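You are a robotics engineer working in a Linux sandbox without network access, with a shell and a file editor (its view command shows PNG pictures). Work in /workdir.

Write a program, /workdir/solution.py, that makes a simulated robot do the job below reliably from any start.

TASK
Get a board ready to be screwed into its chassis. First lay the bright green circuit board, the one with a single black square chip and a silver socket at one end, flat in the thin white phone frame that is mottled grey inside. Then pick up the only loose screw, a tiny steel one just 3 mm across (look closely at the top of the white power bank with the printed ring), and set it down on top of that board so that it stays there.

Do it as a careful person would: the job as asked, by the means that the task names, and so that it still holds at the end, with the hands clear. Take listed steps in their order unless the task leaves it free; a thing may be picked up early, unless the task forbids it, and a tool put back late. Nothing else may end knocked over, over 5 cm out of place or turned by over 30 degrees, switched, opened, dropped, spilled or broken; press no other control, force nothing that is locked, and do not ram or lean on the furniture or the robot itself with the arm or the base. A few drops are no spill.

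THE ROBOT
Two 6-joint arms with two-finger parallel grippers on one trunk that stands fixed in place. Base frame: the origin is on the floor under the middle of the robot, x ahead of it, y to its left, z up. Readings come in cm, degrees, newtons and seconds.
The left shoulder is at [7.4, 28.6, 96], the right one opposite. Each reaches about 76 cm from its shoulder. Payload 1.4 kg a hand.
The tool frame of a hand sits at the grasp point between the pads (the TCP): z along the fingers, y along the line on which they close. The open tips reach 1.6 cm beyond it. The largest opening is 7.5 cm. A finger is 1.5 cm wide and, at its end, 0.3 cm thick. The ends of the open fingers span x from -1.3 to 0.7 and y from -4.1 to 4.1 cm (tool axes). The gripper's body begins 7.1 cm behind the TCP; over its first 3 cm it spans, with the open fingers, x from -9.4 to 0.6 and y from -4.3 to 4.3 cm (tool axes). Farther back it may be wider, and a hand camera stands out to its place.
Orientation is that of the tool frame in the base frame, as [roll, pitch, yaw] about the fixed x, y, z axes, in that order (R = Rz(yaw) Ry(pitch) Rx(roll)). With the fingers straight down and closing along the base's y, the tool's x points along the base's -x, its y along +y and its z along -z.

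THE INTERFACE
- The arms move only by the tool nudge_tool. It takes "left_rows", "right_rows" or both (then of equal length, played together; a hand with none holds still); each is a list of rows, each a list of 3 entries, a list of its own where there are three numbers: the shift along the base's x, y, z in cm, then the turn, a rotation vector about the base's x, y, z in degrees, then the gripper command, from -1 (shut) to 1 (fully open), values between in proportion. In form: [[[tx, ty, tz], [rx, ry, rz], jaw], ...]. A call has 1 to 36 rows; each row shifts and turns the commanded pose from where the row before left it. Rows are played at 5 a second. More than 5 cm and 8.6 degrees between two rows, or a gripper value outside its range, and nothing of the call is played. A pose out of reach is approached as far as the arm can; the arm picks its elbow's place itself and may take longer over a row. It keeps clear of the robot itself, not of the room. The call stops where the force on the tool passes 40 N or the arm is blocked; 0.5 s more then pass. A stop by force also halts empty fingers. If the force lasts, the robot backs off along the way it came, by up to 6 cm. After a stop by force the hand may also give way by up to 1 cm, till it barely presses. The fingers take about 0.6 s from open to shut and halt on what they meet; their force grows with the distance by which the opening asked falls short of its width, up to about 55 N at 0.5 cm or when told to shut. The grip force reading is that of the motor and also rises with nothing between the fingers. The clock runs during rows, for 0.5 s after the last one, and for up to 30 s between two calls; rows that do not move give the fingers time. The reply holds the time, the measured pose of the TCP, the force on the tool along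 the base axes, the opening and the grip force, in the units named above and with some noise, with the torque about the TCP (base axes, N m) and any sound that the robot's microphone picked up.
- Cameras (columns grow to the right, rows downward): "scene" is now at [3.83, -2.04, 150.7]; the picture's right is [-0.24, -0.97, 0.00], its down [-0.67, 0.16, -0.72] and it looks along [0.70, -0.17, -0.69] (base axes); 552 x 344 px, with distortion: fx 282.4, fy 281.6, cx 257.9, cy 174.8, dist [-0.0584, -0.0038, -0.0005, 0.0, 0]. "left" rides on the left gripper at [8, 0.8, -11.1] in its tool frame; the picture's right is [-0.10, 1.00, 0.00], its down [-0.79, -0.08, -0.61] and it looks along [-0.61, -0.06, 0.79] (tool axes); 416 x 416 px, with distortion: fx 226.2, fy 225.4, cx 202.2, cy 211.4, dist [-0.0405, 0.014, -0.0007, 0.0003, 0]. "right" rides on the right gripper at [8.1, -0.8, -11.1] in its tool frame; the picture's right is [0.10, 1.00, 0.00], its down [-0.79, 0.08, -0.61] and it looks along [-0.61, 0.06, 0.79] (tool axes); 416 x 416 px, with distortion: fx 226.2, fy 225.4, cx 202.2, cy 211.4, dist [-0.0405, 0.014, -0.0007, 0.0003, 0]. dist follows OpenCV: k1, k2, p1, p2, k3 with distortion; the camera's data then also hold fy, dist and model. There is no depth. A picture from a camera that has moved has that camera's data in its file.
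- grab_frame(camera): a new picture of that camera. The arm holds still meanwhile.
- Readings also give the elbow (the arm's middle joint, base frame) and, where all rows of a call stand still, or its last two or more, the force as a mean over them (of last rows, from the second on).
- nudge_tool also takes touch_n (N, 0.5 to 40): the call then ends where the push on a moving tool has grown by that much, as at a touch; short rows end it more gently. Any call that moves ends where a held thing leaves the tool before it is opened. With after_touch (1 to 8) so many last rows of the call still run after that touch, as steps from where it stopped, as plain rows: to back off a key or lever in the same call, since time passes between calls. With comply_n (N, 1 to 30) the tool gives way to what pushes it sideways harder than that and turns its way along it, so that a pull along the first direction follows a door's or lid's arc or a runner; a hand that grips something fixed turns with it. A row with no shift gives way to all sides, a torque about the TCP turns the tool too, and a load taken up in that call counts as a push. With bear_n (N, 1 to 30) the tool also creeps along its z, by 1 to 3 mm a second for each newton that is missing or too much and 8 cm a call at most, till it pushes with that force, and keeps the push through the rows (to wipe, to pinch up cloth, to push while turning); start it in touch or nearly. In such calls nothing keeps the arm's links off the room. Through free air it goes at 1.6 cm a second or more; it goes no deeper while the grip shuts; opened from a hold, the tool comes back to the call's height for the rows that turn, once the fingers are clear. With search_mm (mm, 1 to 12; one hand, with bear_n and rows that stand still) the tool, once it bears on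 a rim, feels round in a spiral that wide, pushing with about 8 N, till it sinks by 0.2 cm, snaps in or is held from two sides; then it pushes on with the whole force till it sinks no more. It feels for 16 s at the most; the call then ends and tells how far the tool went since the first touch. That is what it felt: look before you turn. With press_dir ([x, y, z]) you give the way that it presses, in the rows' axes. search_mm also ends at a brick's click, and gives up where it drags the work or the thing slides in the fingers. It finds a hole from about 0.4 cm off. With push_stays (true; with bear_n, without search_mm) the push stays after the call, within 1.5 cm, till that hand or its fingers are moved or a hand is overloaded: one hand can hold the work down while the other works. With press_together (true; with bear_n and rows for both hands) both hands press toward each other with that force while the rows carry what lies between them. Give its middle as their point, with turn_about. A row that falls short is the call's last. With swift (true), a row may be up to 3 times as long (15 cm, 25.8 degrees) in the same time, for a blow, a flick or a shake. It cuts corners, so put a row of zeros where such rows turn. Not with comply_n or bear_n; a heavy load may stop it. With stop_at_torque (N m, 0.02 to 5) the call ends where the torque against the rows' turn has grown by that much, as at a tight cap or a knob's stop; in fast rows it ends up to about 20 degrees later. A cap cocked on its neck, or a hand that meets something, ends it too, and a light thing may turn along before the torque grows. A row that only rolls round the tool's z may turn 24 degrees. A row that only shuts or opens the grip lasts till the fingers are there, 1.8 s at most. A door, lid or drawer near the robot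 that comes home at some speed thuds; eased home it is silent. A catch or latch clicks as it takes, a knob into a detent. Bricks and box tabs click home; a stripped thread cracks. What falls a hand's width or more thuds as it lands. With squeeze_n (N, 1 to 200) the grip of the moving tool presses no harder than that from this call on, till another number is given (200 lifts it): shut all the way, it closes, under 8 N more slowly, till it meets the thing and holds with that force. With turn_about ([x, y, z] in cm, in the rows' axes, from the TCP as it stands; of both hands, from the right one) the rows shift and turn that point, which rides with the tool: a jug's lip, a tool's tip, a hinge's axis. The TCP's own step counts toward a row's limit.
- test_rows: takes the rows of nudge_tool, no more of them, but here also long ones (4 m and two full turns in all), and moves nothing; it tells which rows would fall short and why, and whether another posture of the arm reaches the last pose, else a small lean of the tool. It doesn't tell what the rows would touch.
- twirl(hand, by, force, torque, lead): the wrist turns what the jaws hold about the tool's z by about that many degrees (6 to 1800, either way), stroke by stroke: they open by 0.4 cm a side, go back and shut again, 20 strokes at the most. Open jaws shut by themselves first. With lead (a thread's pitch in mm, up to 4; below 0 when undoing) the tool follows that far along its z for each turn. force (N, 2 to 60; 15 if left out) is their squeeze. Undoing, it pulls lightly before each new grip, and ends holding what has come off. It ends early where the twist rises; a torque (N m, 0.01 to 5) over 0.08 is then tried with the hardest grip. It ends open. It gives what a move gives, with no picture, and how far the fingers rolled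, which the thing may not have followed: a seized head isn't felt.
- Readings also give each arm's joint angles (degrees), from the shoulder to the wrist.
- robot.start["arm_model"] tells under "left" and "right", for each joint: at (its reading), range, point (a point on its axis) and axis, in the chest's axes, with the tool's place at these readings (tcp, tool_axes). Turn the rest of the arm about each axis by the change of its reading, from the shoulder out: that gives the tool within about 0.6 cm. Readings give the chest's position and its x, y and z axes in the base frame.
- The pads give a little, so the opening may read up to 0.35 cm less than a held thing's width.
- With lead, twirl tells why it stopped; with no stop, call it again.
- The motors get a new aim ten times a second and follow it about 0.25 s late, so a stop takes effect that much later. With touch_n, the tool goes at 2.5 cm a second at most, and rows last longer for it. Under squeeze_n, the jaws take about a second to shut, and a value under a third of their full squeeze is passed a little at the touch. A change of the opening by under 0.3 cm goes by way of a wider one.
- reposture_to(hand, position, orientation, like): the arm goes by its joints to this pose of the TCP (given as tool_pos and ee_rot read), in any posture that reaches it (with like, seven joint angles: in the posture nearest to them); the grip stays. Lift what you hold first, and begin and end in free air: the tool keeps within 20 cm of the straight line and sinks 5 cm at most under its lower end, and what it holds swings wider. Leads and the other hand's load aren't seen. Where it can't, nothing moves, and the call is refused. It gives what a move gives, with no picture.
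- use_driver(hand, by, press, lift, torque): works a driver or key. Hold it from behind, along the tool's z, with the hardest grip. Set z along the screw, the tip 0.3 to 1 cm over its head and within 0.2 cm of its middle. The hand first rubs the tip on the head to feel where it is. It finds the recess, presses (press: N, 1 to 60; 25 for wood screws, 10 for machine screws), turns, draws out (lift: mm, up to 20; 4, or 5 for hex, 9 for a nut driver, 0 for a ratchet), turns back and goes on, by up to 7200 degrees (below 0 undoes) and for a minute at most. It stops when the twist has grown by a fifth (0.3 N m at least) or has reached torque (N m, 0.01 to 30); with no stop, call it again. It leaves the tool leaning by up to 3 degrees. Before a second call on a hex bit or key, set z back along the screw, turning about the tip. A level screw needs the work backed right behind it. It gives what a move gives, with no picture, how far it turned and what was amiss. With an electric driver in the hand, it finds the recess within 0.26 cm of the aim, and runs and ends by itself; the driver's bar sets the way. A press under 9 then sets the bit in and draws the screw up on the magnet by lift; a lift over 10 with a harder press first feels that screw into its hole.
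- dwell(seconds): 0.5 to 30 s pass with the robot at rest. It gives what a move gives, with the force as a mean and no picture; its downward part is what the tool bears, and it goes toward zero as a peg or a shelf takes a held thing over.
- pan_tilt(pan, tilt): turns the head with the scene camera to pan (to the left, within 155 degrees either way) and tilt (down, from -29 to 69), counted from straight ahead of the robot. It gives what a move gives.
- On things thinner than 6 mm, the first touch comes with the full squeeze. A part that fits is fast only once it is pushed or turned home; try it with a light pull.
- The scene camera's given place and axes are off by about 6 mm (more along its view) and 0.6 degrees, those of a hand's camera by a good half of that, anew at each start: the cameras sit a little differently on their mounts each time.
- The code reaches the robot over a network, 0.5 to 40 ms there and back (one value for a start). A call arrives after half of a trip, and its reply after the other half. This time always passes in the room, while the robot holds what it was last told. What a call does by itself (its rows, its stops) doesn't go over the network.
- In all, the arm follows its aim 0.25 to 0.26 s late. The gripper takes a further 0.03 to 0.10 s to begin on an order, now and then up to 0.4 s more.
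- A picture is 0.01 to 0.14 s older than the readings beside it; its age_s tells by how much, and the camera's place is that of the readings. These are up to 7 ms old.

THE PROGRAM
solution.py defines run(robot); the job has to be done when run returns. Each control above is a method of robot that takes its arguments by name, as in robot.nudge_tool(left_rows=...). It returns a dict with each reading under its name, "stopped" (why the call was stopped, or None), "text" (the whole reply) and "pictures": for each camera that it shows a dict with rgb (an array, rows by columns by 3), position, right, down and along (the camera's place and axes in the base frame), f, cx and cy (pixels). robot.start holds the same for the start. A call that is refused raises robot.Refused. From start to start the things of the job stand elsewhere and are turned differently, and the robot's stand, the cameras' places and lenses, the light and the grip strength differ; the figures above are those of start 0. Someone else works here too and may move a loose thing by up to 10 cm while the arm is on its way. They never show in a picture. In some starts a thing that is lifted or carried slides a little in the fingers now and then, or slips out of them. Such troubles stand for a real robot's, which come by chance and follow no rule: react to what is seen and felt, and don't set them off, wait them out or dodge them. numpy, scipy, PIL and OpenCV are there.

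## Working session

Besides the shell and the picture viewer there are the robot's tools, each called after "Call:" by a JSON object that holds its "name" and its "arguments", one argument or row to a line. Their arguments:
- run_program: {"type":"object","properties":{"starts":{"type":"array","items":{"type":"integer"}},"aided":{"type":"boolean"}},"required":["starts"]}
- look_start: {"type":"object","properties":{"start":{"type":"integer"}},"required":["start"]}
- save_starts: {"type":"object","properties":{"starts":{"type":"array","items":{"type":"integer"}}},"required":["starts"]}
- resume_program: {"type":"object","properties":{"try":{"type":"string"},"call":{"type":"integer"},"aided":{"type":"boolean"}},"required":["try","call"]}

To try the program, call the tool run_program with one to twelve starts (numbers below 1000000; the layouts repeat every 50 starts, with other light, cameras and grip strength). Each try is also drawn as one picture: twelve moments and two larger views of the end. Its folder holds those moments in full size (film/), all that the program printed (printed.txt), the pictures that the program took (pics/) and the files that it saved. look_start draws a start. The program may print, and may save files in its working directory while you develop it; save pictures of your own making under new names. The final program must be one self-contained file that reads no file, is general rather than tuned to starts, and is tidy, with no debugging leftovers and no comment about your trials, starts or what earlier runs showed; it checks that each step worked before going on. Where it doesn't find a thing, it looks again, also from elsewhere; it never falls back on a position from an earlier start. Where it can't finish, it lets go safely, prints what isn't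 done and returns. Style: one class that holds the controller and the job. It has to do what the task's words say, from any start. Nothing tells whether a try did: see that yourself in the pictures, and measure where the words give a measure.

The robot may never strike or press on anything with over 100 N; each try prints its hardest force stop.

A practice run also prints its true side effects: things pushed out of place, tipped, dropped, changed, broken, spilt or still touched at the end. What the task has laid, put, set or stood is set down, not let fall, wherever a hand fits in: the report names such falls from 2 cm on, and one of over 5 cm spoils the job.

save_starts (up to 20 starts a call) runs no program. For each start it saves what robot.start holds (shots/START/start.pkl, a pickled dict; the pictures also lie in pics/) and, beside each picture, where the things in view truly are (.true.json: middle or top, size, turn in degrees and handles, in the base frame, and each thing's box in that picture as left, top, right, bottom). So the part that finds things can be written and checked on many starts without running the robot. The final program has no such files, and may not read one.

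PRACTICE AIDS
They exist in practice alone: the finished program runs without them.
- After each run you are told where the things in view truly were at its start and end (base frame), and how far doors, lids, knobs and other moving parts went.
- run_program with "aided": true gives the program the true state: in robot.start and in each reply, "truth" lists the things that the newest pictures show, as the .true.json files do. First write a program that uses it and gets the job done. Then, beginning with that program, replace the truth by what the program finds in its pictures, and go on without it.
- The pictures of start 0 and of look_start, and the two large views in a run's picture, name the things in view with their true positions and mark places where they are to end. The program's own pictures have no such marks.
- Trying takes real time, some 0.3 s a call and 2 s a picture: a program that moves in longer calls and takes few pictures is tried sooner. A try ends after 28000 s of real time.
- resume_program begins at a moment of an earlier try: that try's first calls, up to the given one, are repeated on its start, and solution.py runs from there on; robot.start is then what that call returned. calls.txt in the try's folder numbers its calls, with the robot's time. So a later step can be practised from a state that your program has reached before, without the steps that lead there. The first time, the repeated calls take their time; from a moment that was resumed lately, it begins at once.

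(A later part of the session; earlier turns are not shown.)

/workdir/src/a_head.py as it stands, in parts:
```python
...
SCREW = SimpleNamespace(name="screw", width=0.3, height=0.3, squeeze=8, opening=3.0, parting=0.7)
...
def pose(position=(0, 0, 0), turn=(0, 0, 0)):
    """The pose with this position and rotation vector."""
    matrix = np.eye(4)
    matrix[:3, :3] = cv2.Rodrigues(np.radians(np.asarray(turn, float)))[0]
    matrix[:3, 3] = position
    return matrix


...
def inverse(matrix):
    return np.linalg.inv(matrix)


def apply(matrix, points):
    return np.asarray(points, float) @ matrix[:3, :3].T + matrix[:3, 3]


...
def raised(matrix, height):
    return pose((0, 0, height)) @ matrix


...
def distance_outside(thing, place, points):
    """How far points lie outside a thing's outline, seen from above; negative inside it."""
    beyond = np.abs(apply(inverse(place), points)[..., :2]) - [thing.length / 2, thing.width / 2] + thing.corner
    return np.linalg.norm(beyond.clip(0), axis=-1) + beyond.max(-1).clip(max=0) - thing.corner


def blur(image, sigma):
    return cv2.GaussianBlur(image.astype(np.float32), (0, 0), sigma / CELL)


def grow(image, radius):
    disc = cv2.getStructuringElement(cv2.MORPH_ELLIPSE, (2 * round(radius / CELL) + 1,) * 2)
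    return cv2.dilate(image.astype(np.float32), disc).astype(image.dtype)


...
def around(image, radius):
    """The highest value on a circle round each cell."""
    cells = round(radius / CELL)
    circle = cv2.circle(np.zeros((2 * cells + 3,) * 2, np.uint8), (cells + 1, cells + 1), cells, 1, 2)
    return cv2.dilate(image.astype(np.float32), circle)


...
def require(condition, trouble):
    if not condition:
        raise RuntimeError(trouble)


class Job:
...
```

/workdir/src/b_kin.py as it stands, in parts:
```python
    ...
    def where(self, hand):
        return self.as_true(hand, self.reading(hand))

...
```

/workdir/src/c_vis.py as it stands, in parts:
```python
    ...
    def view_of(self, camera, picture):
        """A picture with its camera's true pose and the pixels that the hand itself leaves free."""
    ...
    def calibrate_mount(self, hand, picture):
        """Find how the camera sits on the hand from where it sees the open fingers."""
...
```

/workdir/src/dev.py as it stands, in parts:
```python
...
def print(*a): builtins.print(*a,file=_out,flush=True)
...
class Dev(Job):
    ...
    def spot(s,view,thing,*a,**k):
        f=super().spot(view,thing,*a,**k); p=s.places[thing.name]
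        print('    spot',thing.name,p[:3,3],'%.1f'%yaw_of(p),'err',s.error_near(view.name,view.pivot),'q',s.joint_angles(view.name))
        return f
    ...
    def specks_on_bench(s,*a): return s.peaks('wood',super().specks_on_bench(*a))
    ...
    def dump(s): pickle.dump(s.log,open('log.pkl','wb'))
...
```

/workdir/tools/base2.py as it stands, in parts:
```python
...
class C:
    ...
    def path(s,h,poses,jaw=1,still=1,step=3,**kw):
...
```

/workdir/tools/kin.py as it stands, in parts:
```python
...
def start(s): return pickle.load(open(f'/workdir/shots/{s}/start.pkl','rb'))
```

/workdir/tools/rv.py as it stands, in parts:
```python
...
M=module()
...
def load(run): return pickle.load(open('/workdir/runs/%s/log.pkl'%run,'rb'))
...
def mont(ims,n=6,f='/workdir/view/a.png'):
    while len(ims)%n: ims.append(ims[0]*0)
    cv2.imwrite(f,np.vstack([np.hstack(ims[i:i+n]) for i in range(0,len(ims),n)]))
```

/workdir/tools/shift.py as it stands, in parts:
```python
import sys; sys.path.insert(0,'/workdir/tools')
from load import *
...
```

```bash
cd /workdir; cat src/a_head.py | sed -n 60,142p; cat tools/rv.py; nproc
```

```text
def yaw_of(matrix):
    return np.degrees(np.arctan2(matrix[1, 0], matrix[0, 0]))


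def wrap(angle, period=360):
    return (angle + period / 2) % period - period / 2


def inverse(matrix):
    return np.linalg.inv(matrix)


def apply(matrix, points):
    return np.asarray(points, float) @ matrix[:3, :3].T + matrix[:3, 3]


def about(point, turn):
    """The motion that turns everything about this point."""
    return pose(point, turn) @ pose(-np.asarray(point, float))


def raised(matrix, height):
    return pose((0, 0, height)) @ matrix


def hand_pose(point, yaw=0.0, lean=0.0):
    """Fingers down on the point with the camera facing along yaw; lean swings the wrist back."""
    return pose(point, (0, 0, yaw)) @ pose(turn=(0, 180 - lean, 0))


def resting_pose(point, yaw, lean):
    """Like hand_pose, but resting at the point's height, with the part of the pads that comes lowest around it."""
    hand = hand_pose(point, yaw, lean) @ pose((-lean / 93, 0, 0))
    return raised(hand, point[2] - apply(hand, TIP_CORNERS)[:, 2].min())


def distance_outside(thing, place, points):
    """How far points lie outside a thing's outline, seen from above; negative inside it."""
    beyond = np.abs(apply(inverse(place), points)[..., :2]) - [thing.length / 2, thing.width / 2] + thing.corner
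    return np.linalg.norm(beyond.clip(0), axis=-1) + beyond.max(-1).clip(max=0) - thing.corner


def blur(image, sigma):
    return cv2.GaussianBlur(image.astype(np.float32), (0, 0), sigma / CELL)


def grow(image, radius):
    disc = cv2.getStructuringElement(cv2.MORPH_ELLIPSE, (2 * round(radius / CELL) + 1,) * 2)
    return cv2.dilate(image.astype(np.float32), disc).astype(image.dtype)


def box(height, width):
    return np.ones((round(height / CELL), round(width / CELL)))


def around(image, radius):
    """The highest value on a circle round each cell."""
    cells = round(radius / CELL)
    circle = cv2.circle(np.zeros((2 * cells + 3,) * 2, np.uint8), (cells + 1, cells + 1), cells, 1, 2)
    return cv2.dilate(image.astype(np.float32), circle)


def other_hand(hand):
    return HANDS[1 - HANDS.index(hand)]


def require(condition, trouble):
    if not condition:
        raise RuntimeError(trouble)


class Job:
    def __init__(self, robot):
        self.robot = robot
        self.state = robot.start
        self.arms = {hand: self.describe_arm(hand) for hand in HANDS}
        self.places, self.doubted_places = {}, []
        self.board_view = self.bare_view = None
        self.screw, self.support, self.misses = None, None, []
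        self.vain_searches = self.vain_grips = 0
        self.poor_grips, self.troubles = [], []

import pickle,sys,importlib.util,numpy as np,cv2,subprocess
from types import SimpleNamespace
def module(extra=''):
    src=''.join(open('/workdir/src/'+n).read() for n in ('a_head.py','b_kin.py','c_vis.py','d_find.py','e_board.py','f_screw.py','g_job.py'))
    g={}; exec(src+extra,g); return SimpleNamespace(**g)
M=module()
def job(e):
    j=M.Job.__new__(M.Job); j.state=e['state']; j.arms={h:SimpleNamespace(**{**a,'errors':list(a['errors'])}) for h,a in e['arms'].items()}
    j.places={k:v.copy() for k,v in e['places'].items()}; j.screw=e['screw']; j.support=None; j.misses=[]
    return j,j.view_of(e['cam'],e['pic'])
def load(run): return pickle.load(open('/workdir/runs/%s/log.pkl'%run,'rb'))
def crop(v,p,w=40,s=260):
    u=M.Job.project(v,np.array(p,float)); im=cv2.getRectSubPix(v.rgb,(2*w,2*w),tuple(map(float,u)))
    return cv2.resize(im,(s,s),interpolation=cv2.INTER_CUBIC).clip(0,255).astype(np.uint8)[...,::-1].copy()
def mont(ims,n=6,f='/workdir/view/a.png'):
    while len(ims)%n: ims.append(ims[0]*0)
    cv2.imwrite(f,np.vstack([np.hstack(ims[i:i+n]) for i in range(0,len(ims),n)]))
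2
```

```bash
cd /workdir; for s in 40 46 49; do echo == $s; tail -25 runs/071_start$s/printed.txt | cut -c1-200; tail -1 runs/071_start$s/calls.txt | cut -c1-100; done; ls /tmp/*.py | tr '\n' ' '
```

```text
== 40
Trouble: the left hand stopped: stopped in row 18 (left hand): the held thing left the tool; the commanded pose is now the measured one.
Trouble: the screw is no longer where it was.
Trouble: the fingers missed the screw.
Trouble: the screw is nowhere to be seen.
Trouble: the fingers missed the screw.
Trouble: the screw is nowhere to be seen.
Trouble: the fingers missed the screw.
Trouble: the fingers missed the screw.
Trouble: the fingers missed the screw.
Trouble: the fingers missed the screw.
Trouble: the screw is nowhere to be seen.
Trouble: the screw is nowhere to be seen.
Trouble: the fingers missed the screw.
Trouble: the fingers missed the screw.
Trouble: the fingers missed the screw.
Not done: the screw isn't set on the board.
1218 2578.2 s nudge_tool
== 46
Trouble: the right hand stopped: stopped in row 10 (right hand): the held thing left the tool; the commanded pose is now the measured one.
Trouble: the frame is no longer where it was.
Trouble: the left hand stopped: stopped in row 19 (left hand): the held thing left the tool; the commanded pose is now the measured one.
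Trouble: the screw is nowhere to be seen.
Trouble: the screw is nowhere to be seen.
Trouble: the screw is nowhere to be seen.
Trouble: the screw is nowhere to be seen.
Trouble: the screw is nowhere to be seen.
Not done: the screw isn't set on the board.
457 860.5 s nudge_tool
== 49
Trouble: the fingers missed the screw.
Trouble: the fingers missed the screw.
Trouble: the screw is nowhere to be seen.
Trouble: the fingers missed the screw.
Trouble: the fingers missed the screw.
Trouble: the screw is nowhere to be seen.
Trouble: the screw is nowhere to be seen.
Trouble: the screw is nowhere to be seen.
Trouble: the screw is nowhere to be seen.
Not done: the screw isn't set on the board.
668 1406.3 s nudge_tool
/tmp/b1.py /tmp/bs.py /tmp/c14.py /tmp/c15.py /tmp/c16.py /tmp/common.py /tmp/creep.py /tmp/crop.py /tmp/d2.py /tmp/d3.py /tmp/d4.py /tmp/d5.py /tmp/det.py /tmp/ds.py /tmp/dv.py /tmp/dv2.py /tmp/dv3.py /tmp/dv4.py /tmp/e.py /tmp/e1.py /tmp/e2.py /tmp/ev2.py /tmp/ev3.py /tmp/f.py /tmp/f2.py /tmp/f3.py /tmp/f4.py /tmp/f5.py /tmp/fm.py /tmp/fz.py /tmp/g1.py /tmp/g2.py /tmp/g3.py /tmp/g4.py /tmp/g5.py /tmp/k1.py /tmp/k2.py /tmp/k3.py /tmp/k4.py /tmp/k5.py /tmp/k6.py /tmp/lean.py /tmp/ls.py /tmp/m1.py /tmp/m2.py /tmp/mk.py /tmp/mk2.py /tmp/p.py /tmp/pl.py /tmp/q.py /tmp/q1.py /tmp/q2.py /tmp/q3.py /tmp/q4.py /tmp/q5.py /tmp/q6.py /tmp/q7.py /tmp/q8.py /tmp/r.py /tmp/r1.py /tmp/reg.py /tmp/s.py /tmp/s2.py /tmp/s3.py /tmp/sl.py /tmp/t.py /tmp/t1.py /tmp/t10.py /tmp/t11.py /tmp/t12.py /tmp/t13.py /tmp/t14.py /tmp/t15.py /tmp/t16.py /tmp/t17.py /tmp/t18.py /tmp/t19.py /tmp/t2.py /tmp/t20.py /tmp/t21.py /tmp/t22.py /tmp/t23.py /tmp/t24.py /tmp/t25.py /tmp/t26.py /tmp/t3.py /tmp/t30.py /tmp/t4.py /tmp/t5.py /tmp/t6.py /tmp/t7.py /tmp/t8.py /tmp/t9.py /tmp/v.py /tmp/v1.py /tmp/v2.py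 /tmp/v3.py /tmp/weak.py /tmp/ws.py /tmp/ws2.py /tmp/x.py /tmp/z.py 
```

```bash
cd /workdir; cat > /tmp/b2.py <<'EOF'
import sys; sys.path.insert(0,'/workdir/tools')
from rv import *
import itertools
np.set_printoptions(precision=1,suppress=True)
V=pickle.load(open('/tmp/v40.pkl','rb'))
j=M.Job(SimpleNamespace(start=pickle.load(open('/workdir/shots/29/start.pkl','rb'))))
def new(self, view, centre, radius, margin=0.25):
    chart = self.chart(view, M.pose((*centre[:2], M.BENCH_HEIGHT + M.SCREW.height / 4)), 2 * radius, 2 * radius)
    clear, rays = ~M.grow(~chart.known, 0.5), view.camera[:3, 3] - chart.points
    for thing, share in itertools.product((M.BANK, M.FRAME), (0, 0.5, 1)):
        crossings = chart.points + rays * share * thing.height / rays[..., 2:]
        clear &= M.distance_outside(thing, self.places[thing.name], crossings) > margin
    warm, grey = M.blur(chart.red - chart.blue, 0.15), M.blur(chart.blue - 0.8 * chart.red, 0.1)
    foreign = (np.abs(warm / np.median(warm[clear]) - 1) > 0.5) & clear
    plain = clear & (M.around(foreign, 0.75) == 0) & (M.blur(foreign, 1.0) < 0.1)
    plain &= np.abs(chart.points - centre)[..., :2].max(-1) < radius - 0.7
    g=np.where(clear,grey,grey.min())
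    return chart.points, 110 * (grey - np.minimum(M.around(g, 0.35), M.around(g, 0.6))) * plain, chart, clear, grey
ims=[]
for n,v,pl in V:
    j.places=pl; F=pl['frame']; c=M.apply(F,(3.1,-4.1,0))
    P,S=j.specks_on_bench(v,c,5); i=np.unravel_index(S.argmax(),S.shape)
    out='%s old %.1f %s'%(n,S[i],M.apply(M.inverse(F),P[i])[:2])
    for m in (0.25,0.15):
        P,S,ch,cl,g=new(j,v,c,5,m); i=np.unravel_index(S.argmax(),S.shape)
        near=np.linalg.norm((P-c)[...,:2],axis=-1)<0.5
        out+=' | %.1f %s near %.1f'%(S[i],M.apply(M.inverse(F),P[i])[:2],S[near].max())
    print(out)
    k=ch.rgb.shape[0]; a=slice(k//2-k//5,k//2+k//5)
    im=cv2.resize(ch.rgb[a,a].clip(0,255).astype(np.uint8)[...,::-1].copy(),(200,200)); 
    cs,_=cv2.findContours(cv2.resize(cl[a,a].astype(np.uint8),(200,200)),cv2.RETR_LIST,cv2.CHAIN_APPROX_NONE); cv2.drawContours(im,cs,-1,(0,0,255),1)
    cv2.putText(im,n,(3,15),0,.5,(0,255,255),1); ims.append(im)
mont(ims,7)
EOF
python3 /tmp/b2.py
```

```text
099_right old 1.5 [ 2.7 -8.6] | 3.2 [ 7.7 -3.8] near 0.7 | 12.4 [ 7.5 -3.8] near 1.9
102_right old 2.1 [-1.1 -4.7] | 5.2 [ 7.6 -3.8] near 0.2 | 13.7 [ 7.5 -3.8] near 1.5
104_right old 1.2 [-1.4 -4.7] | 8.0 [ 7.6 -3.7] near -0.0 | 11.5 [ 7.5 -3.7] near 1.5
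125_right old 1.4 [-1.2 -6.7] | 3.9 [ 7.5 -4.1] near 0.0 | 11.1 [ 7.3 -4.1] near 0.0
127_right old 1.3 [ 6.8 -5.3] | 2.1 [ 7.6 -4.1] near 0.0 | 8.8 [ 7.6 -4. ] near 0.0
131_left old 1.6 [ 4.8 -9.5] | 13.8 [ 3. -4.] near 13.8 | 14.4 [ 3.  -3.9] near 14.4
137_right old 1.2 [ 3.4 -6.3] | 2.0 [ 0.2 -5. ] near 0.0 | 4.1 [ 7.7 -4.1] near 0.0
141_left old 2.0 [ 4.5 -6.5] | 3.4 [ 3.2 -4.7] near 2.4 | 4.0 [ 4.9 -4.2] near 0.8
144_right old 1.9 [ 0.2 -4.8] | 11.4 [ 2.9 -4.2] near 11.4 | 22.2 [ 2.9 -4.1] near 22.2
148_left old 4.9 [ 3.1 -4.1] | 20.4 [ 3.1 -4. ] near 20.4 | 20.4 [ 3.1 -4. ] near 20.4
151_right old 1.2 [-0.5 -4.9] | 1.3 [-0.5 -4.9] near 0.0 | 2.6 [ 7.3 -4.5] near 0.0
164_left old 1.8 [-0.  -5.8] | 17.8 [ 3.1 -3.9] near 17.8 | 14.4 [ 3. -4.] near 14.4
175_right old 1.2 [ 4.4 -6. ] | 4.8 [ 7.7 -3.7] near -0.0 | 11.5 [ 7.6 -3.7] near 1.6
192_left old 1.1 [-0.  -5.6] | 14.9 [ 3. -4.] near 14.9 | 12.2 [ 3.1 -3.8] near 12.2
195_right old 2.2 [-2.  -6.2] | 4.2 [ 7.7 -3.7] near 0.0 | 8.1 [ 7.5 -3.8] near 1.1
199_left old 2.1 [-1.3 -6.5] | 2.4 [ 6.6 -3.8] near -0.0 | 4.0 [ 2.9 -4.1] near 4.0
```

View /workdir/view/a.png

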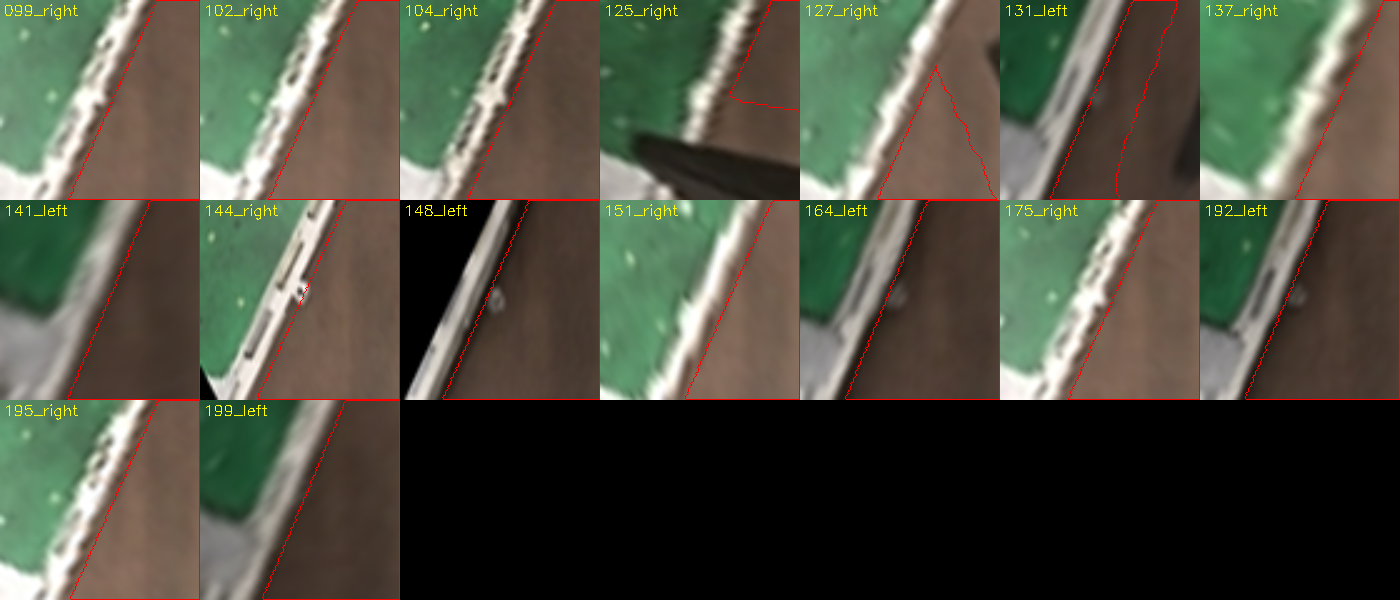

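```bash
cd /workdir; sed -n 1,58p src/a_head.py; grep -n "def spot" -A32 src/c_vis.py src/d_find.py | head -60; ls runs/071_start46; cat /tmp/m1.py
```

```text
"""Lay the green board in the phone frame, then set the loose screw down on the board.

Lengths are in cm and angles in degrees. A pose is a 4 x 4 matrix in the base frame, and the
pose of a hand is taken midway between the ends of its fingers. The arms' readings are off by
some degrees, so every close look at a thing that lies flat also tells how the hand truly stands.
"""
import itertools
from contextlib import suppress
from types import SimpleNamespace

import cv2
import numpy as np
from scipy.ndimage import map_coordinates, median_filter
from scipy.optimize import least_squares
from scipy.spatial.transform import Rotation

HANDS = ("left", "right")
JOINTS = [0, 1, 3, 4, 5, 6]
BENCH_HEIGHT = 76.0
TIP_BEYOND_TCP = 1.6
WIDEST_OPENING = 7.5
TIP_CORNERS = np.array([[0.6, 0, 0], [-0.46, 0, 0]])
POISE_HEIGHT = 1.2
CREEP = 0.6
CARRY_HEIGHT = 79.6
STEEPEST_LEAN = 47
SHANK_LEAN = 14
CELL = 0.05

BOARD = SimpleNamespace(name="board", length=9.0, width=6.0, height=0.16, corner=0.4)
SOCKET = SimpleNamespace(length=1.35, width=1.0, height=0.45, corner=0, foot=(3.8, 0, 0.16))
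CHIP = (-2.6, 0, 0.25)
FRAME = SimpleNamespace(name="frame", length=14.9, width=7.3, height=0.6, corner=1.4)
BANK = SimpleNamespace(name="power bank", length=19.0, width=8.0, height=1.8, corner=1.4)
# The bank's outline doesn't tell its ends apart, so its button is given room at both.
BUTTON = SimpleNamespace(length=2.6, width=2.6, height=1.0, corner=1.3, feet=[(-8.1, -2.5, 1.8), (8.1, 2.5, 1.8)])
# The fingers let go of the screw by a hair only: on opening wider they would drag the board along.
SCREW = SimpleNamespace(name="screw", width=0.3, height=0.3, squeeze=8, opening=3.0, parting=0.7)
# Spots on the board for the screw, each with a cost; the plain field before the socket is best.
SCREW_SPOTS = {(2, 0): 0, (2.1, 1.2): 1, (2.1, -1.2): 1, (0, 0): 2, (-0.3, 1.4): 3, (-0.3, -1.4): 3, (-2.6, 0): 5}

# Outline of a finger as its own hand's camera sees it; y counts from the finger's pad.
FINGER = np.array([
    [-3.41, 0.0, -4.19], [-2.24, 0.0, -2.30], [-1.13, 0.0, -0.80], [-0.46, 0.0, -0.15],
    [0.64, 0.0, -0.16], [0.5, 0.35, 0.0], [0.5, 0.53, -1.02], [0.5, 0.82, -2.64],
    [0.5, 1.64, -4.62], [0.5, 2.36, -6.35]])


def pose(position=(0, 0, 0), turn=(0, 0, 0)):
    """The pose with this position and rotation vector."""
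    matrix = np.eye(4)
    matrix[:3, :3] = cv2.Rodrigues(np.radians(np.asarray(turn, float)))[0]
    matrix[:3, 3] = position
    return matrix


def turn_of(matrix):
    return Rotation.from_matrix(matrix[:3, :3]).as_rotvec(degrees=True)
src/d_find.py:49:    def spot(self, view, thing, radius=13.0):
src/d_find.py-50-        """Find a flat-lying thing in a hand's picture, and learn from it how the hand truly stands."""
src/d_find.py-51-        arm = self.arms[view.name]
src/d_find.py-52-        last = self.places[thing.name]
src/d_find.py-53-        known = any(np.linalg.norm(place - view.pivot) < 10 for place, _ in arm.errors)
src/d_find.py-54-        fit = self.best_fit(view, thing, raised(last, BENCH_HEIGHT - last[2, 3]),
src/d_find.py-55-                            (1.5, 0.5) if known else (4.0, 1.2), radius)
src/d_find.py-56-        require(fit, f"the {view.name} hand's camera doesn't find the {thing.name}")
src/d_find.py-57-        tilt = np.degrees(np.cross(fit.pose[:3, 2], [0, 0, 1]))
src/d_find.py-58-        levelling = about(view.pivot, tilt)
src/d_find.py-59-        sag = BENCH_HEIGHT - (levelling @ fit.pose)[2, 3]
src/d_find.py-60-        levelling = raised(levelling, sag)
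src/d_find.py-61-        error = self.error_near(view.name, view.pivot) + np.r_[tilt, sag]
src/d_find.py-62-        view.camera, view.hand = levelling @ view.camera, levelling @ view.hand
src/d_find.py-63-        view.pivot = view.hand[:3, 3]
src/d_find.py-64-        arm.errors = [entry for entry in arm.errors if np.linalg.norm(entry[0] - view.pivot) > 9]
src/d_find.py-65-        arm.errors.append((view.pivot, error))
src/d_find.py-66-        place = levelling @ fit.pose
src/d_find.py-67-        self.shift_thing(thing, pose(place[:3, 3], (0, 0, yaw_of(place))))
src/d_find.py-68-        return self.places[thing.name]
src/d_find.py-69-
src/d_find.py-70-    def shift_thing(self, thing, place):
src/d_find.py-71-        """Note a thing's new place; what lies on it goes along."""
src/d_find.py-72-        last = self.places[thing.name]
src/d_find.py-73-        if thing is self.support:
src/d_find.py-74-            self.screw = apply(place @ inverse(last), self.screw)
src/d_find.py-75-        if thing is FRAME and distance_outside(FRAME, last, self.places[BOARD.name][:3, 3]) < 0:
src/d_find.py-76-            self.places[BOARD.name] = place @ inverse(last) @ self.places[BOARD.name]
src/d_find.py-77-        self.places[thing.name] = place
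src/d_find.py-78-
src/d_find.py-79-    def viewpoint(self, hand, point, yaw=None, least_lean=18):
src/d_find.py-80-        """A pose within reach that has the point well in view, a little way ahead of the fingers."""
src/d_find.py-81-        bearing = self.bearing(hand, point)
calls.txt
film
film.png
pics
printed.txt
solution.py
import cv2,sys,numpy as np
d=sys.argv[1]; ims=[]
for a in sys.argv[2:]:
    n,*r=a.split(':')
    im=cv2.imread(f'/workdir/runs/{d}/pics/{n}.png')
    if r:
        x,y,w=map(int,r[0].split(',')); im=im[max(0,y-w):y+w,max(0,x-w):x+w]
    im=cv2.resize(im,(520,520),interpolation=cv2.INTER_CUBIC)
    cv2.putText(im,n,(5,15),0,.5,(0,255,255),1); ims.append(im)
while len(ims)%3: ims.append(ims[0]*0)
cv2.imwrite('/workdir/view/a.png',np.vstack([np.hstack(ims[i:i+3]) for i in range(0,len(ims),3)]))
```

Call:
{"name": "save_starts", "arguments": {
  "starts": [40,41,42,43,44,45,46,47,48,49]
}}

```text
shots/40: start.pkl, pics/000_scene.true.json, pics/000_right.true.json, pics/000_left.true.json
shots/41: start.pkl, pics/000_scene.true.json, pics/000_right.true.json, pics/000_left.true.json
shots/42: start.pkl, pics/000_scene.true.json, pics/000_right.true.json, pics/000_left.true.json
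shots/43: start.pkl, pics/000_scene.true.json, pics/000_right.true.json, pics/000_left.true.json
shots/44: start.pkl, pics/000_scene.true.json, pics/000_right.true.json, pics/000_left.true.json
shots/45: start.pkl, pics/000_scene.true.json, pics/000_right.true.json, pics/000_left.true.json
shots/46: start.pkl, pics/000_scene.true.json, pics/000_right.true.json, pics/000_left.true.json
shots/47: start.pkl, pics/000_scene.true.json, pics/000_right.true.json, pics/000_left.true.json
shots/48: start.pkl, pics/000_scene.true.json, pics/000_right.true.json, pics/000_left.true.json
shots/49: start.pkl, pics/000_scene.true.json, pics/000_right.true.json, pics/000_left.true.json
```

```bash
cd /workdir; ls shots/46 shots/46/pics; python3 -c "
import json,glob
f=glob.glob('shots/46/pics/*scene.true.json')[0]; d=json.load(open(f))
print(str(d)[:1500])"; for s in 40 41 42 43 44 45 46 47 48 49; do ls runs/071_start$s/pics/*.png | wc -l; done
```

```text
shots/46:
pics
start.pkl

shots/46/pics:
000_left.json
000_left.png
000_left.true.json
000_right.json
000_right.png
000_right.true.json
000_scene.json
000_scene.png
000_scene.true.json
{'time_s': 0.0, 'things': [{'name': 'charging board', 'centre': [42.9, -34.9, 76.3], 'size': [9.0, 6.0, 0.6], 'yaw': 28.0, 'tilt': 0, 'foot_top_z': [76.0, 76.6], 'box': [264, 147, 301, 176]}, {'name': 'white phone frame', 'centre': [54.5, -16.0, 76.3], 'size': [14.8, 7.2, 0.6], 'yaw': 64.0, 'tilt': 0, 'foot_top_z': [76.0, 76.6], 'box': [175, 146, 230, 169]}, {'name': 'power bank button', 'centre': [45.4, 1.9, 77.9], 'handles': [[45.4, 1.9, 78.0]], 'moves': 'slides', 'axis': [0.0, 0.0, -1.0], 'now': -0.0, 'shut_open': [0.0, 0.2]}, {'name': 'wireless power bank', 'centre': [42.9, 10.0, 76.9], 'size': [8.0, 19.0, 1.8], 'yaw': 0.0, 'tilt': 0, 'foot_top_z':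 [76.0, 77.8], 'box': [81, 223, 167, 266]}, {'name': 'red opened phone', 'centre': [63.5, 2.0, 76.4], 'size': [7.3, 15.0, 0.8], 'yaw': -90.0, 'tilt': 0, 'foot_top_z': [76.0, 76.8], 'box': [138, 167, 151, 179]}]}
399
28
25
59
30
33
167
23
37
214
```

```bash
cd /workdir; cat > /tmp/b3.py <<'EOF'
import sys,glob,json; sys.path.insert(0,'/workdir/tools')
from rv import *
s=int(sys.argv[1]); step=int(sys.argv[2])
R='/workdir/runs/071_start%d/pics/'%s
j=M.Job(SimpleNamespace(start=pickle.load(open('/workdir/shots/%d/start.pkl'%s,'rb'))))
T={t['name']:t for t in json.load(open('/workdir/shots/%d/pics/000_scene.true.json'%s))['things']}
def place(t):
    y=t['yaw']+(90 if t['size'][0]<t['size'][1] else 0); return M.pose((*t['centre'][:2],76),(0,0,y))
fr=[t for n,t in T.items() if 'frame' in n and 'white' in n][0]; bk=T['wireless power bank']
def pic(n):
    d=json.load(open(R+'%s.json'%n)); d['rgb']=cv2.imread(R+'%s.png'%n)[...,::-1].copy(); return d
for h in M.HANDS: j.calibrate_mount(h,pic('000_'+h))
names=sorted([f.split('/')[-1][:-5] for f in glob.glob(R+'*.json') if 'scene' not in f],key=lambda n:int(n.split('_')[0]))
V=[]; j.places={'power bank':place(bk),'frame':place(fr),'board':M.raised(place(fr),0.6)}
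for n in names[12::step]:
    j.places={'power bank':place(bk),'frame':place(fr),'board':M.raised(place(fr),0.6)}
    v=j.view_of(n.split('_')[1],pic(n)); ok=[]
    if v.hand[2,3]<79.5: continue
    for th in (M.BANK,M.FRAME):
        try: j.spot(v,th,radius=6); ok.append(th.name)
        except RuntimeError: pass
    if ok: V.append(('%d_%s'%(s,n),v,dict(j.places),ok))
pickle.dump(V,open('/tmp/vb%d.pkl'%s,'wb')); print(s,len(V))
EOF
export OMP_NUM_THREADS=1; (timeout 100 python3 /tmp/b3.py 46 3; timeout 40 python3 /tmp/b3.py 43 3; timeout 20 python3 /tmp/b3.py 41 2) & (timeout 100 python3 /tmp/b3.py 49 4;  timeout 30 python3 /tmp/b3.py 45 2; timeout 30 python3 /tmp/b3.py 48 2); wait
```

```text
49 42
46 45
45 6
43 1
41 5
48 9
```

```bash
cd /workdir; cat > /tmp/b4.py <<'EOF'
import sys,glob; sys.path.insert(0,'/workdir/tools')
from rv import *
import itertools
np.set_printoptions(precision=1,suppress=True)
j=M.Job(SimpleNamespace(start=pickle.load(open('/workdir/shots/29/start.pkl','rb'))))
def both(self, view, centre, radius):
    chart = self.chart(view, M.pose((*centre[:2], M.BENCH_HEIGHT + M.SCREW.height / 4)), 2 * radius, 2 * radius)
    clear, rays = ~M.grow(~chart.known, 0.5), view.camera[:3, 3] - chart.points
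    gap=np.full(clear.shape,99.)
    for thing, share in itertools.product((M.BANK, M.FRAME), (0, 0.5, 1)):
        crossings = chart.points + rays * share * thing.height / rays[..., 2:]
        gap=np.minimum(gap,M.distance_outside(thing, self.places[thing.name], crossings))
    clear&=gap>0.25
    M.require(clear.mean()>0.1,'')
    warm, grey = M.blur(chart.red - chart.blue, 0.15), M.blur(chart.blue - 0.8 * chart.red, 0.1)
    foreign = (np.abs(warm / np.median(warm[clear]) - 1) > 0.5) & clear
    plain = clear & (M.around(foreign, 0.75) == 0) & (M.blur(foreign, 1.0) < 0.1)
    plain &= np.abs(chart.points - centre)[..., :2].max(-1) < radius - 0.7
    old=110 * (grey - np.minimum(M.around(grey, 0.35), M.around(grey, 0.6))) * plain
    out=[old]
    for m in (0.25,0.15):
        g=np.where(gap>m,grey,grey.min())
        out.append(110 * (grey - np.minimum(M.around(g, 0.35), M.around(g, 0.6))) * plain)
    return chart.points,out,gap
V=[(n,v,p,['frame']) for n,v,p in pickle.load(open('/tmp/v40.pkl','rb'))]
for f in sorted(glob.glob('/tmp/vb*.pkl')): V+=pickle.load(open(f,'rb'))
for n,v,pl,ok in V[int(sys.argv[1])::2]:
    j.places=pl
    for name in ok:
        F=pl[name]
        try: P,O,gap=both(j,v,F[:3,3],11 if name!='frame' else 9.5)
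        except RuntimeError: continue
        O=[o*(gap<1.2) for o in O]
        if max(o.max() for o in O)>4:
            print(n,name,' | '.join('%.1f %s g%.2f'%(o.max(),M.apply(M.inverse(F),P[np.unravel_index(o.argmax(),o.shape)])[:2],gap.flat[o.argmax()]) for o in O))
print(len(V))
EOF
export OMP_NUM_THREADS=1; python3 /tmp/b4.py 0 > /tmp/o0 & python3 /tmp/b4.py 1 > /tmp/o1; wait; sort /tmp/o0 /tmp/o1
```

```text
099_right frame 1.3 [-8.7 -1.7] g1.13 | 7.2 [7.3 3.4] g0.26 | 1.3 [-8.7 -1.7] g1.13
102_right frame 2.1 [-1.2 -4.7] g0.53 | 10.1 [7.4 3.3] g0.25 | 2.1 [ 0.5 -4.7] g0.55
104_right frame 1.2 [-2.6 -4.6] g0.48 | 8.4 [7.4 3.3] g0.26 | 1.5 [-2.6 -4.6] g0.46
124
124
125_right frame 2.1 [1.6 4.5] g0.88 | 5.1 [-7.7  2.7] g0.26 | 2.1 [1.6 4.5] g0.88
127_right frame 1.6 [-7.3 -5.1] g1.09 | 9.2 [7.5 3.2] g0.26 | 1.6 [-7.3 -5.1] g1.09
131_left frame 1.8 [ 8.4 -0.2] g0.95 | 13.6 [ 3. -4.] g0.26 | 11.3 [ 3.1 -4. ] g0.25
141_left frame 1.6 [ 3.1 -4.7] g0.63 | 4.5 [7.2 3.4] g0.27 | 1.9 [ 3.1 -4.6] g0.55
144_right frame 1.9 [ 0.2 -4.8] g0.80 | 11.0 [ 3.  -4.2] g0.26 | 9.9 [ 3.  -4.2] g0.26
148_left frame 5.0 [ 3.1 -4.1] g0.44 | 20.1 [ 3.1 -4. ] g0.37 | 20.1 [ 3.1 -4. ] g0.37
164_left frame 1.9 [-9.3 -2.7] g0.92 | 17.8 [ 3.1 -3.9] g0.28 | 15.4 [ 3. -4.] g0.30
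175_right frame 1.1 [3.6 4.6] g0.96 | 8.1 [7.4 3.3] g0.25 | 1.4 [ 0.4 -4.5] g0.38
192_left frame 2.4 [-2.1 -4.8] g1.17 | 14.8 [ 3.1 -3.9] g0.29 | 11.9 [ 3.1 -3.9] g0.29
195_right frame 2.2 [-8.6 -2.5] g0.99 | 8.5 [7.5 3.2] g0.26 | 2.2 [-8.6 -2.5] g0.99
199_left frame 2.1 [ 8.5 -0.2] g1.08 | 5.9 [-8.3 -3.8] g0.26 | 2.1 [ 8.5 -0.2] g1.08
41_057_left frame 1.5 [-4.2 -5.1] g1.15 | 10.0 [ 7.1 -3.5] g0.26 | 1.5 [-4.2 -5.1] g1.15
41_063_left frame 0.8 [8.6 0.7] g1.18 | 7.9 [-8.7 -3.2] g0.25 | 1.5 [-9.3  1.3] g0.48
41_102_left frame 1.7 [ 9.1 -1.5] g1.13 | 5.8 [-8.1  3.8] g0.25 | 1.7 [ 9.1 -1.5] g1.13
41_132_left frame 1.6 [ 5.1 -5.4] g1.19 | 9.6 [ 7.  -3.7] g0.25 | 1.6 [ 5.1 -5.4] g1.19
45_067_left frame 2.4 [ 1.  -4.6] g0.57 | 14.0 [-7.1 -3.6] g0.26 | 2.4 [ 1.  -4.6] g0.57
45_073_left frame 2.5 [-0.5  4.6] g0.97 | 6.8 [ 8.4 -4.4] g0.25 | 2.5 [-0.5  4.6] g0.97
45_133_left frame 1.7 [ 8.7 -5. ] g1.19 | 4.0 [-3.9  4. ] g0.32 | 1.7 [ 8.7 -5. ] g1.19
45_133_left power bank 2.3 [-9.   4.5] g0.75 | 4.1 [-10.    3.1] g0.26 | 2.3 [-9.   4.5] g0.75
45_138_left frame 2.1 [-0.5 -4.6] g0.60 | 8.4 [-7.1 -3.6] g0.27 | 2.7 [8.7 1.3] g0.41
45_143_left frame 1.4 [0.  4.6] g0.92 | 12.8 [ 8.6 -4.4] g0.26 | 7.6 [ 8.6 -4.4] g0.26
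45_187_left frame 2.9 [ 2.4 -5.4] g1.19 | 12.1 [-7.  -3.6] g0.26 | 2.9 [ 2.4 -5.4] g1.19
46_060_right frame 1.0 [ 9.2 -2.3] g1.15 | 8.1 [-7.3 -3.6] g0.25 | 1.0 [ 9.2 -2.3] g1.15
46_088_right frame 0.9 [-4.3  5.2] g1.19 | 14.3 [ 8.6 -0.2] g0.25 | 12.4 [ 8.6 -0.2] g0.25
46_159_left frame 0.6 [6.7 4.8] g1.19 | 5.3 [ 6.3 -5.4] g0.26 | 0.6 [6.7 4.8] g1.19
46_208_right frame 1.0 [-3.8  4.8] g1.16 | 7.7 [-7.3 -3.6] g0.25 | 1.0 [-3.8  4.8] g1.16
46_214_right power bank 0.6 [-6.1  5.2] g1.19 | 10.6 [9.4 3.8] g0.26 | 0.8 [9.3 3.8] g0.25
46_221_right frame 1.1 [ 0.3 -4.8] g0.84 | 6.2 [ 7.8 -3.6] g0.26 | 1.1 [ 0.3 -4.8] g0.84
46_252_left frame 0.9 [5.8 4.7] g1.06 | 5.6 [7.  3.6] g0.26 | 1.9 [7.  3.6] g0.26
46_252_left power bank 1.4 [ 2.6 -5.9] g1.13 | 6.5 [ 9.8 -3.9] g0.26 | 1.5 [-4.5 -5. ] g0.40
46_258_left power bank 1.8 [-0.8 -5.8] g0.90 | 5.4 [ 8.5 -4.7] g0.25 | 1.8 [-0.8 -5.8] g0.90
46_268_right frame 0.9 [0.1 4.8] g1.19 | 9.8 [-7.3 -3.6] g0.25 | 0.9 [0.1 4.8] g1.19
46_274_right frame 1.7 [-8.5  2.1] g1.08 | 5.2 [ 8.1 -3.9] g0.26 | 1.7 [-8.5  2.1] g1.08
46_274_right power bank 0.9 [-10.   -1.9] g0.54 | 5.7 [-8.8  4.1] g0.26 | 1.8 [-9.8 -0.1] g0.25
46_288_left frame 0.6 [ 8.1 -0.8] g0.70 | 4.1 [ 7.  -4.5] g0.26 | 0.6 [ 8.1 -0.8] g0.70
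46_303_right frame 1.2 [-0.7 -4.7] g1.09 | 10.0 [-6.9  3.8] g0.27 | 1.2 [-0.7 -4.7] g1.09
46_320_left power bank 1.6 [-4.5 -7.2] g0.78 | 6.6 [9.8 2.6] g0.25 | 1.6 [-4.5 -7.2] g0.78
46_329_right frame 1.2 [ 9.  -2.8] g0.96 | 9.8 [-7.2 -3.8] g0.25 | 1.2 [ 9.  -2.8] g0.96
46_335_right frame 1.2 [ 8.8 -3.2] g1.19 | 5.3 [7.2 3.5] g0.26 | 1.2 [ 8.8 -3.2] g1.19
46_335_right power bank 0.8 [-1.2 -6.4] g0.82 | 11.0 [-9.5 -3.9] g0.26 | 0.8 [-1.2 -6.4] g0.82
46_343_left frame 1.0 [ 5.4 -6.1] g0.79 | 6.2 [7.1 3.5] g0.25 | 1.9 [7.2 3.4] g0.26
46_358_right power bank 1.0 [-9.8 -6.5] g0.97 | 4.5 [-8.8  4.1] g0.26 | 1.0 [-9.8 -6.5] g0.97
46_365_left frame 1.0 [5.6 4.8] g1.17 | 4.4 [7.2 3.4] g0.26 | 1.2 [7.2 3.4] g0.26
46_389_right frame 1.7 [-1.9 -5. ] g0.92 | 9.1 [-7.2 -3.8] g0.26 | 1.7 [-1.9 -5. ] g0.92
46_395_right frame 1.9 [-5.1  4.5] g0.86 | 6.4 [ 7.9 -4. ] g0.26 | 1.9 [-5.1  4.5] g0.86
46_395_right power bank 0.8 [0.6 5.1] g1.12 | 18.8 [-8.1 -4.8] g0.26 | 10.3 [-8.  -4.9] g0.25
46_402_right power bank 0.5 [-2.3 -7.9] g1.15 | 4.1 [-8.7  4.1] g0.25 | 0.5 [-2.3 -7.9] g1.15
46_415_left frame 1.4 [ 7.9 -5.1] g1.15 | 4.6 [7.1 3.6] g0.26 | 1.4 [ 7.9 -5.1] g1.15
46_430_left frame 1.0 [8.3 1.2] g0.86 | 5.3 [7.1 3.5] g0.26 | 1.0 [8.3 1.2] g0.86
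46_448_right frame 1.1 [-1.9 -5.3] g1.17 | 12.1 [-6.8 -3.8] g0.26 | 1.1 [-1.9 -5.3] g1.17
46_467_right frame 0.8 [ 7.2 -4.9] g1.13 | 5.1 [ 7.6 -3.6] g0.26 | 0.8 [ 7.2 -4.9] g1.13
46_474_left frame 1.7 [ 5.3 -6.4] g1.06 | 8.0 [ 6.4 -5.3] g0.25 | 1.7 [ 5.3 -6.4] g1.06
46_504_left power bank 0.9 [10.1  3.5] g0.80 | 8.8 [10.   0.9] g0.26 | 0.9 [10.1  3.5] g0.80
48_058_right frame 2.3 [ 1.4 -4.3] g0.69 | 4.8 [-1.2 -3.9] g0.27 | 4.8 [-1.2 -3.9] g0.27
48_080_right frame 2.5 [-1.1  5. ] g0.59 | 10.5 [ 7.7 -3.1] g0.25 | 2.5 [-1.1  5. ] g0.59
48_092_right frame 2.0 [-5.5  6.2] g1.18 | 5.5 [-6.8  4.5] g0.25 | 2.0 [-5.5  6.2] g1.18
48_120_left power bank 1.7 [-3.7  4.9] g0.85 | 6.2 [9.8 3. ] g0.26 | 1.7 [-3.7  4.9] g0.85
48_158_left power bank 1.8 [-10.4  -4. ] g1.01 | 7.6 [-8.9  4. ] g0.25 | 2.6 [-8.9  4. ] g0.25
48_194_right frame 3.0 [ 6.7 -4.4] g0.83 | 9.9 [ 7.7 -3. ] g0.26 | 3.2 [ 6.6 -4.4] g0.77
49_060_left frame 2.8 [-9.1  4.6] g1.13 | 7.4 [6.6 3.9] g0.25 | 2.8 [-9.1  4.6] g1.13
49_112_left frame 2.0 [3.1 5.2] g1.10 | 9.9 [6.9 3.7] g0.25 | 2.0 [3.1 5.2] g1.10
49_159_left frame 1.5 [-3.3  5.4] g1.19 | 7.0 [-8.6  3.8] g0.25 | 2.9 [-8.6  3.8] g0.25
49_186_left power bank 1.6 [-1.4 -6. ] g1.02 | 4.0 [ 8.9 -4.3] g0.26 | 1.6 [-1.4 -6. ] g1.02
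49_208_right frame 1.8 [4.6 4.3] g0.68 | 6.7 [ 7.2 -4. ] g0.26 | 2.0 [-1.1 -4.5] g0.34
49_218_left frame 3.0 [-6.2 -4.5] g0.87 | 8.6 [-9.   4.1] g0.27 | 3.0 [-6.2 -4.5] g0.87
49_227_left power bank 1.5 [6.4 5.2] g1.17 | 10.4 [-9.9  2.3] g0.25 | 1.5 [6.4 5.2] g1.17
49_235_left power bank 0.8 [9.4 4.9] g1.20 | 12.1 [9.7 3.1] g0.25 | 2.5 [9.7 3.1] g0.25
49_245_right frame 2.3 [4.7 4.3] g0.67 | 7.7 [-7.7  3.2] g0.26 | 2.5 [4.7 4.3] g0.65
49_254_right frame 1.7 [ 7.6 -5.4] g1.19 | 8.1 [-7.8  2.6] g0.25 | 1.7 [ 7.6 -5.4] g1.19
49_264_left frame 1.4 [2.8 5.3] g0.96 | 4.4 [7.7 2.2] g0.26 | 1.4 [2.8 5.3] g0.96
49_264_left power bank 1.7 [2.8 5.1] g1.12 | 6.8 [9. 4.] g0.26 | 2.0 [ 0.2 -6.1] g0.50
49_338_left frame 2.4 [-2.8  5.2] g1.00 | 4.6 [-8.4  4. ] g0.26 | 2.4 [-2.8  5.2] g1.00
49_347_left frame 1.6 [-9.7  1. ] g0.94 | 6.1 [-8.4  3.9] g0.25 | 1.6 [-9.7  1. ] g0.94
49_360_right frame 1.3 [-6.5 -5.5] g1.02 | 14.4 [-7.7  2.9] g0.25 | 6.1 [-7.7  2.9] g0.25
49_383_left frame 2.1 [-6.  -4.6] g0.94 | 6.6 [-8.7  4.5] g0.26 | 2.1 [-6.  -4.6] g0.94
49_394_right frame 0.8 [-8.5  2. ] g0.59 | 14.2 [-7.5  3.2] g0.26 | 0.9 [-8.2 -0.2] g0.26
49_404_left frame 1.9 [-4.7  5.3] g1.18 | 7.9 [6.9 3.7] g0.27 | 2.7 [-0.8 -4. ] g0.34
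49_479_left frame 1.6 [-0.5 -4.5] g0.84 | 5.7 [-8.5  3.8] g0.26 | 3.2 [ 8.1 -2.1] g0.64
49_487_left frame 1.8 [-2.6  5.4] g1.19 | 5.3 [6.3 4. ] g0.26 | 1.8 [-2.6  5.4] g1.19
49_497_right frame 1.8 [8.5 2.7] g1.06 | 4.4 [ 7.1 -4.1] g0.26 | 1.8 [8.5 2.7] g1.06
49_497_right power bank 1.6 [-4.5  5.4] g1.18 | 19.5 [-6.8 -4.7] g0.28 | 10.7 [-6.7 -4.7] g0.28
49_520_right frame 0.8 [-9.2 -0.6] g1.13 | 7.8 [-7.8  2.7] g0.26 | 0.8 [-9.2 -0.6] g1.13
49_565_left power bank 1.5 [1.1 4.8] g0.80 | 4.3 [4.9 4.3] g0.29 | 1.5 [1.1 4.8] g0.80
49_575_left power bank 2.5 [ 6.8 -7.9] g1.14 | 8.2 [-9.7  3.4] g0.28 | 2.5 [ 6.8 -7.9] g1.14
49_588_left power bank 0.9 [6.9 5. ] g0.97 | 4.7 [9.2 3.9] g0.28 | 1.0 [9.1 3.9] g0.26
49_611_left frame 1.3 [ 1.1 -4.3] g0.67 | 5.7 [-8.6  3.8] g0.25 | 1.3 [ 1.1 -4.3] g0.67
49_611_left power bank 1.7 [-2.6 -6.1] g0.35 | 8.8 [9.8 3.1] g0.25 | 2.8 [-2.6 -6. ] g0.30
49_619_left frame 2.0 [ 8.5 -1.1] g1.09 | 4.1 [-9.1  4. ] g0.27 | 2.0 [ 8.5 -1.1] g1.09
49_619_left power bank 2.2 [-4.4 -6.9] g0.71 | 5.5 [-9.9  3.5] g0.25 | 2.2 [-4.4 -6.9] g0.71
49_628_right frame 1.8 [1.6 4.5] g0.84 | 5.6 [ 7.  -3.7] g0.25 | 1.8 [1.6 4.5] g0.84
49_628_right power bank 1.4 [-5.1 -6.5] g0.48 | 17.0 [-7.6 -5.1] g0.25 | 3.9 [-7.6 -5.1] g0.25
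49_662_right frame 2.6 [4.8 4.3] g0.68 | 19.1 [-7.6  3. ] g0.25 | 5.4 [-7.6  3. ] g0.25
49_692_left frame 1.7 [-1.  -4.8] g1.02 | 4.5 [-8.4  3.5] g0.25 | 1.7 [-1.  -4.8] g1.02
49_692_left power bank 1.9 [ 3.2 -6.8] g1.14 | 8.8 [-9.2 -4.2] g0.25 | 1.9 [-9.2 -4.2] g0.25
49_704_right frame 1.8 [4.7 4.4] g0.79 | 11.4 [-7.5  3.2] g0.25 | 1.8 [4.7 4.4] g0.79
```

```bash
cd /workdir; sed -e 's/for m in (0.25,0.15)/for m in (0.15,0.1,0.05)/' -e 's/print(n,name,/o=O[1]; ims.append(crop(v,P[np.unravel_index(o.argmax(),o.shape)],20,200)); cv2.putText(ims[-1],n,(3,15),0,.5,(0,255,255),1); print(n,name,/' -e 's/^V=\[(n/ims=[]; V=[(n/' /tmp/b4.py > /tmp/b5.py; echo "pickle.dump(ims,open('/tmp/ims%s.pkl'%sys.argv[1],'wb'))" >> /tmp/b5.py; export OMP_NUM_THREADS=1; python3 /tmp/b5.py 0 > /tmp/o0 & python3 /tmp/b5.py 1 > /tmp/o1; wait; sort /tmp/o0 /tmp/o1; python3 -c "
import sys; sys.path.insert(0,'tools')
from rv import *
mont(pickle.load(open('/tmp/ims0.pkl','rb'))+pickle.load(open('/tmp/ims1.pkl','rb')))"
```

```text
124
124
131_left frame 1.8 [ 8.4 -0.2] g0.95 | 11.3 [ 3.1 -4. ] g0.25 | 3.3 [ 3. -4.] g0.26 | 1.8 [ 8.4 -0.2] g0.95
144_right frame 1.9 [ 0.2 -4.8] g0.80 | 9.9 [ 3.  -4.2] g0.26 | 7.7 [ 3.  -4.2] g0.26 | 3.8 [ 3.  -4.2] g0.26
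148_left frame 5.0 [ 3.1 -4.1] g0.44 | 20.1 [ 3.1 -4. ] g0.37 | 20.1 [ 3.1 -4. ] g0.37 | 13.1 [ 3.1 -4. ] g0.37
164_left frame 1.9 [-9.3 -2.7] g0.92 | 15.4 [ 3. -4.] g0.30 | 5.8 [ 3.1 -4. ] g0.32 | 1.9 [-9.3 -2.7] g0.92
192_left frame 2.4 [-2.1 -4.8] g1.17 | 11.9 [ 3.1 -3.9] g0.29 | 5.3 [ 3.1 -4. ] g0.31 | 2.4 [-2.1 -4.8] g1.17
45_143_left frame 1.4 [0.  4.6] g0.92 | 7.6 [ 8.6 -4.4] g0.26 | 4.3 [ 8.6 -4.4] g0.26 | 1.4 [0.  4.6] g0.92
46_088_right frame 0.9 [-4.3  5.2] g1.19 | 12.4 [ 8.6 -0.2] g0.25 | 9.2 [ 8.6 -0.2] g0.28 | 6.8 [ 8.6 -0.2] g0.28
46_395_right power bank 0.8 [0.6 5.1] g1.12 | 10.3 [-8.  -4.9] g0.25 | 6.9 [-8.1 -4.8] g0.26 | 1.3 [-8.1 -4.8] g0.26
48_058_right frame 2.3 [ 1.4 -4.3] g0.69 | 4.8 [-1.2 -3.9] g0.27 | 2.6 [-1.3 -3.9] g0.26 | 2.3 [ 1.4 -4.3] g0.69
49_360_right frame 1.3 [-6.5 -5.5] g1.02 | 6.1 [-7.7  2.9] g0.25 | 1.3 [-6.5 -5.5] g1.02 | 1.3 [-6.5 -5.5] g1.02
49_497_right power bank 1.6 [-4.5  5.4] g1.18 | 10.7 [-6.7 -4.7] g0.28 | 4.7 [-6.7 -4.7] g0.28 | 2.5 [-6.7 -4.7] g0.28
49_662_right frame 2.6 [4.8 4.3] g0.68 | 5.4 [-7.6  3. ] g0.25 | 2.6 [4.8 4.3] g0.68 | 2.6 [4.8 4.3] g0.68
```

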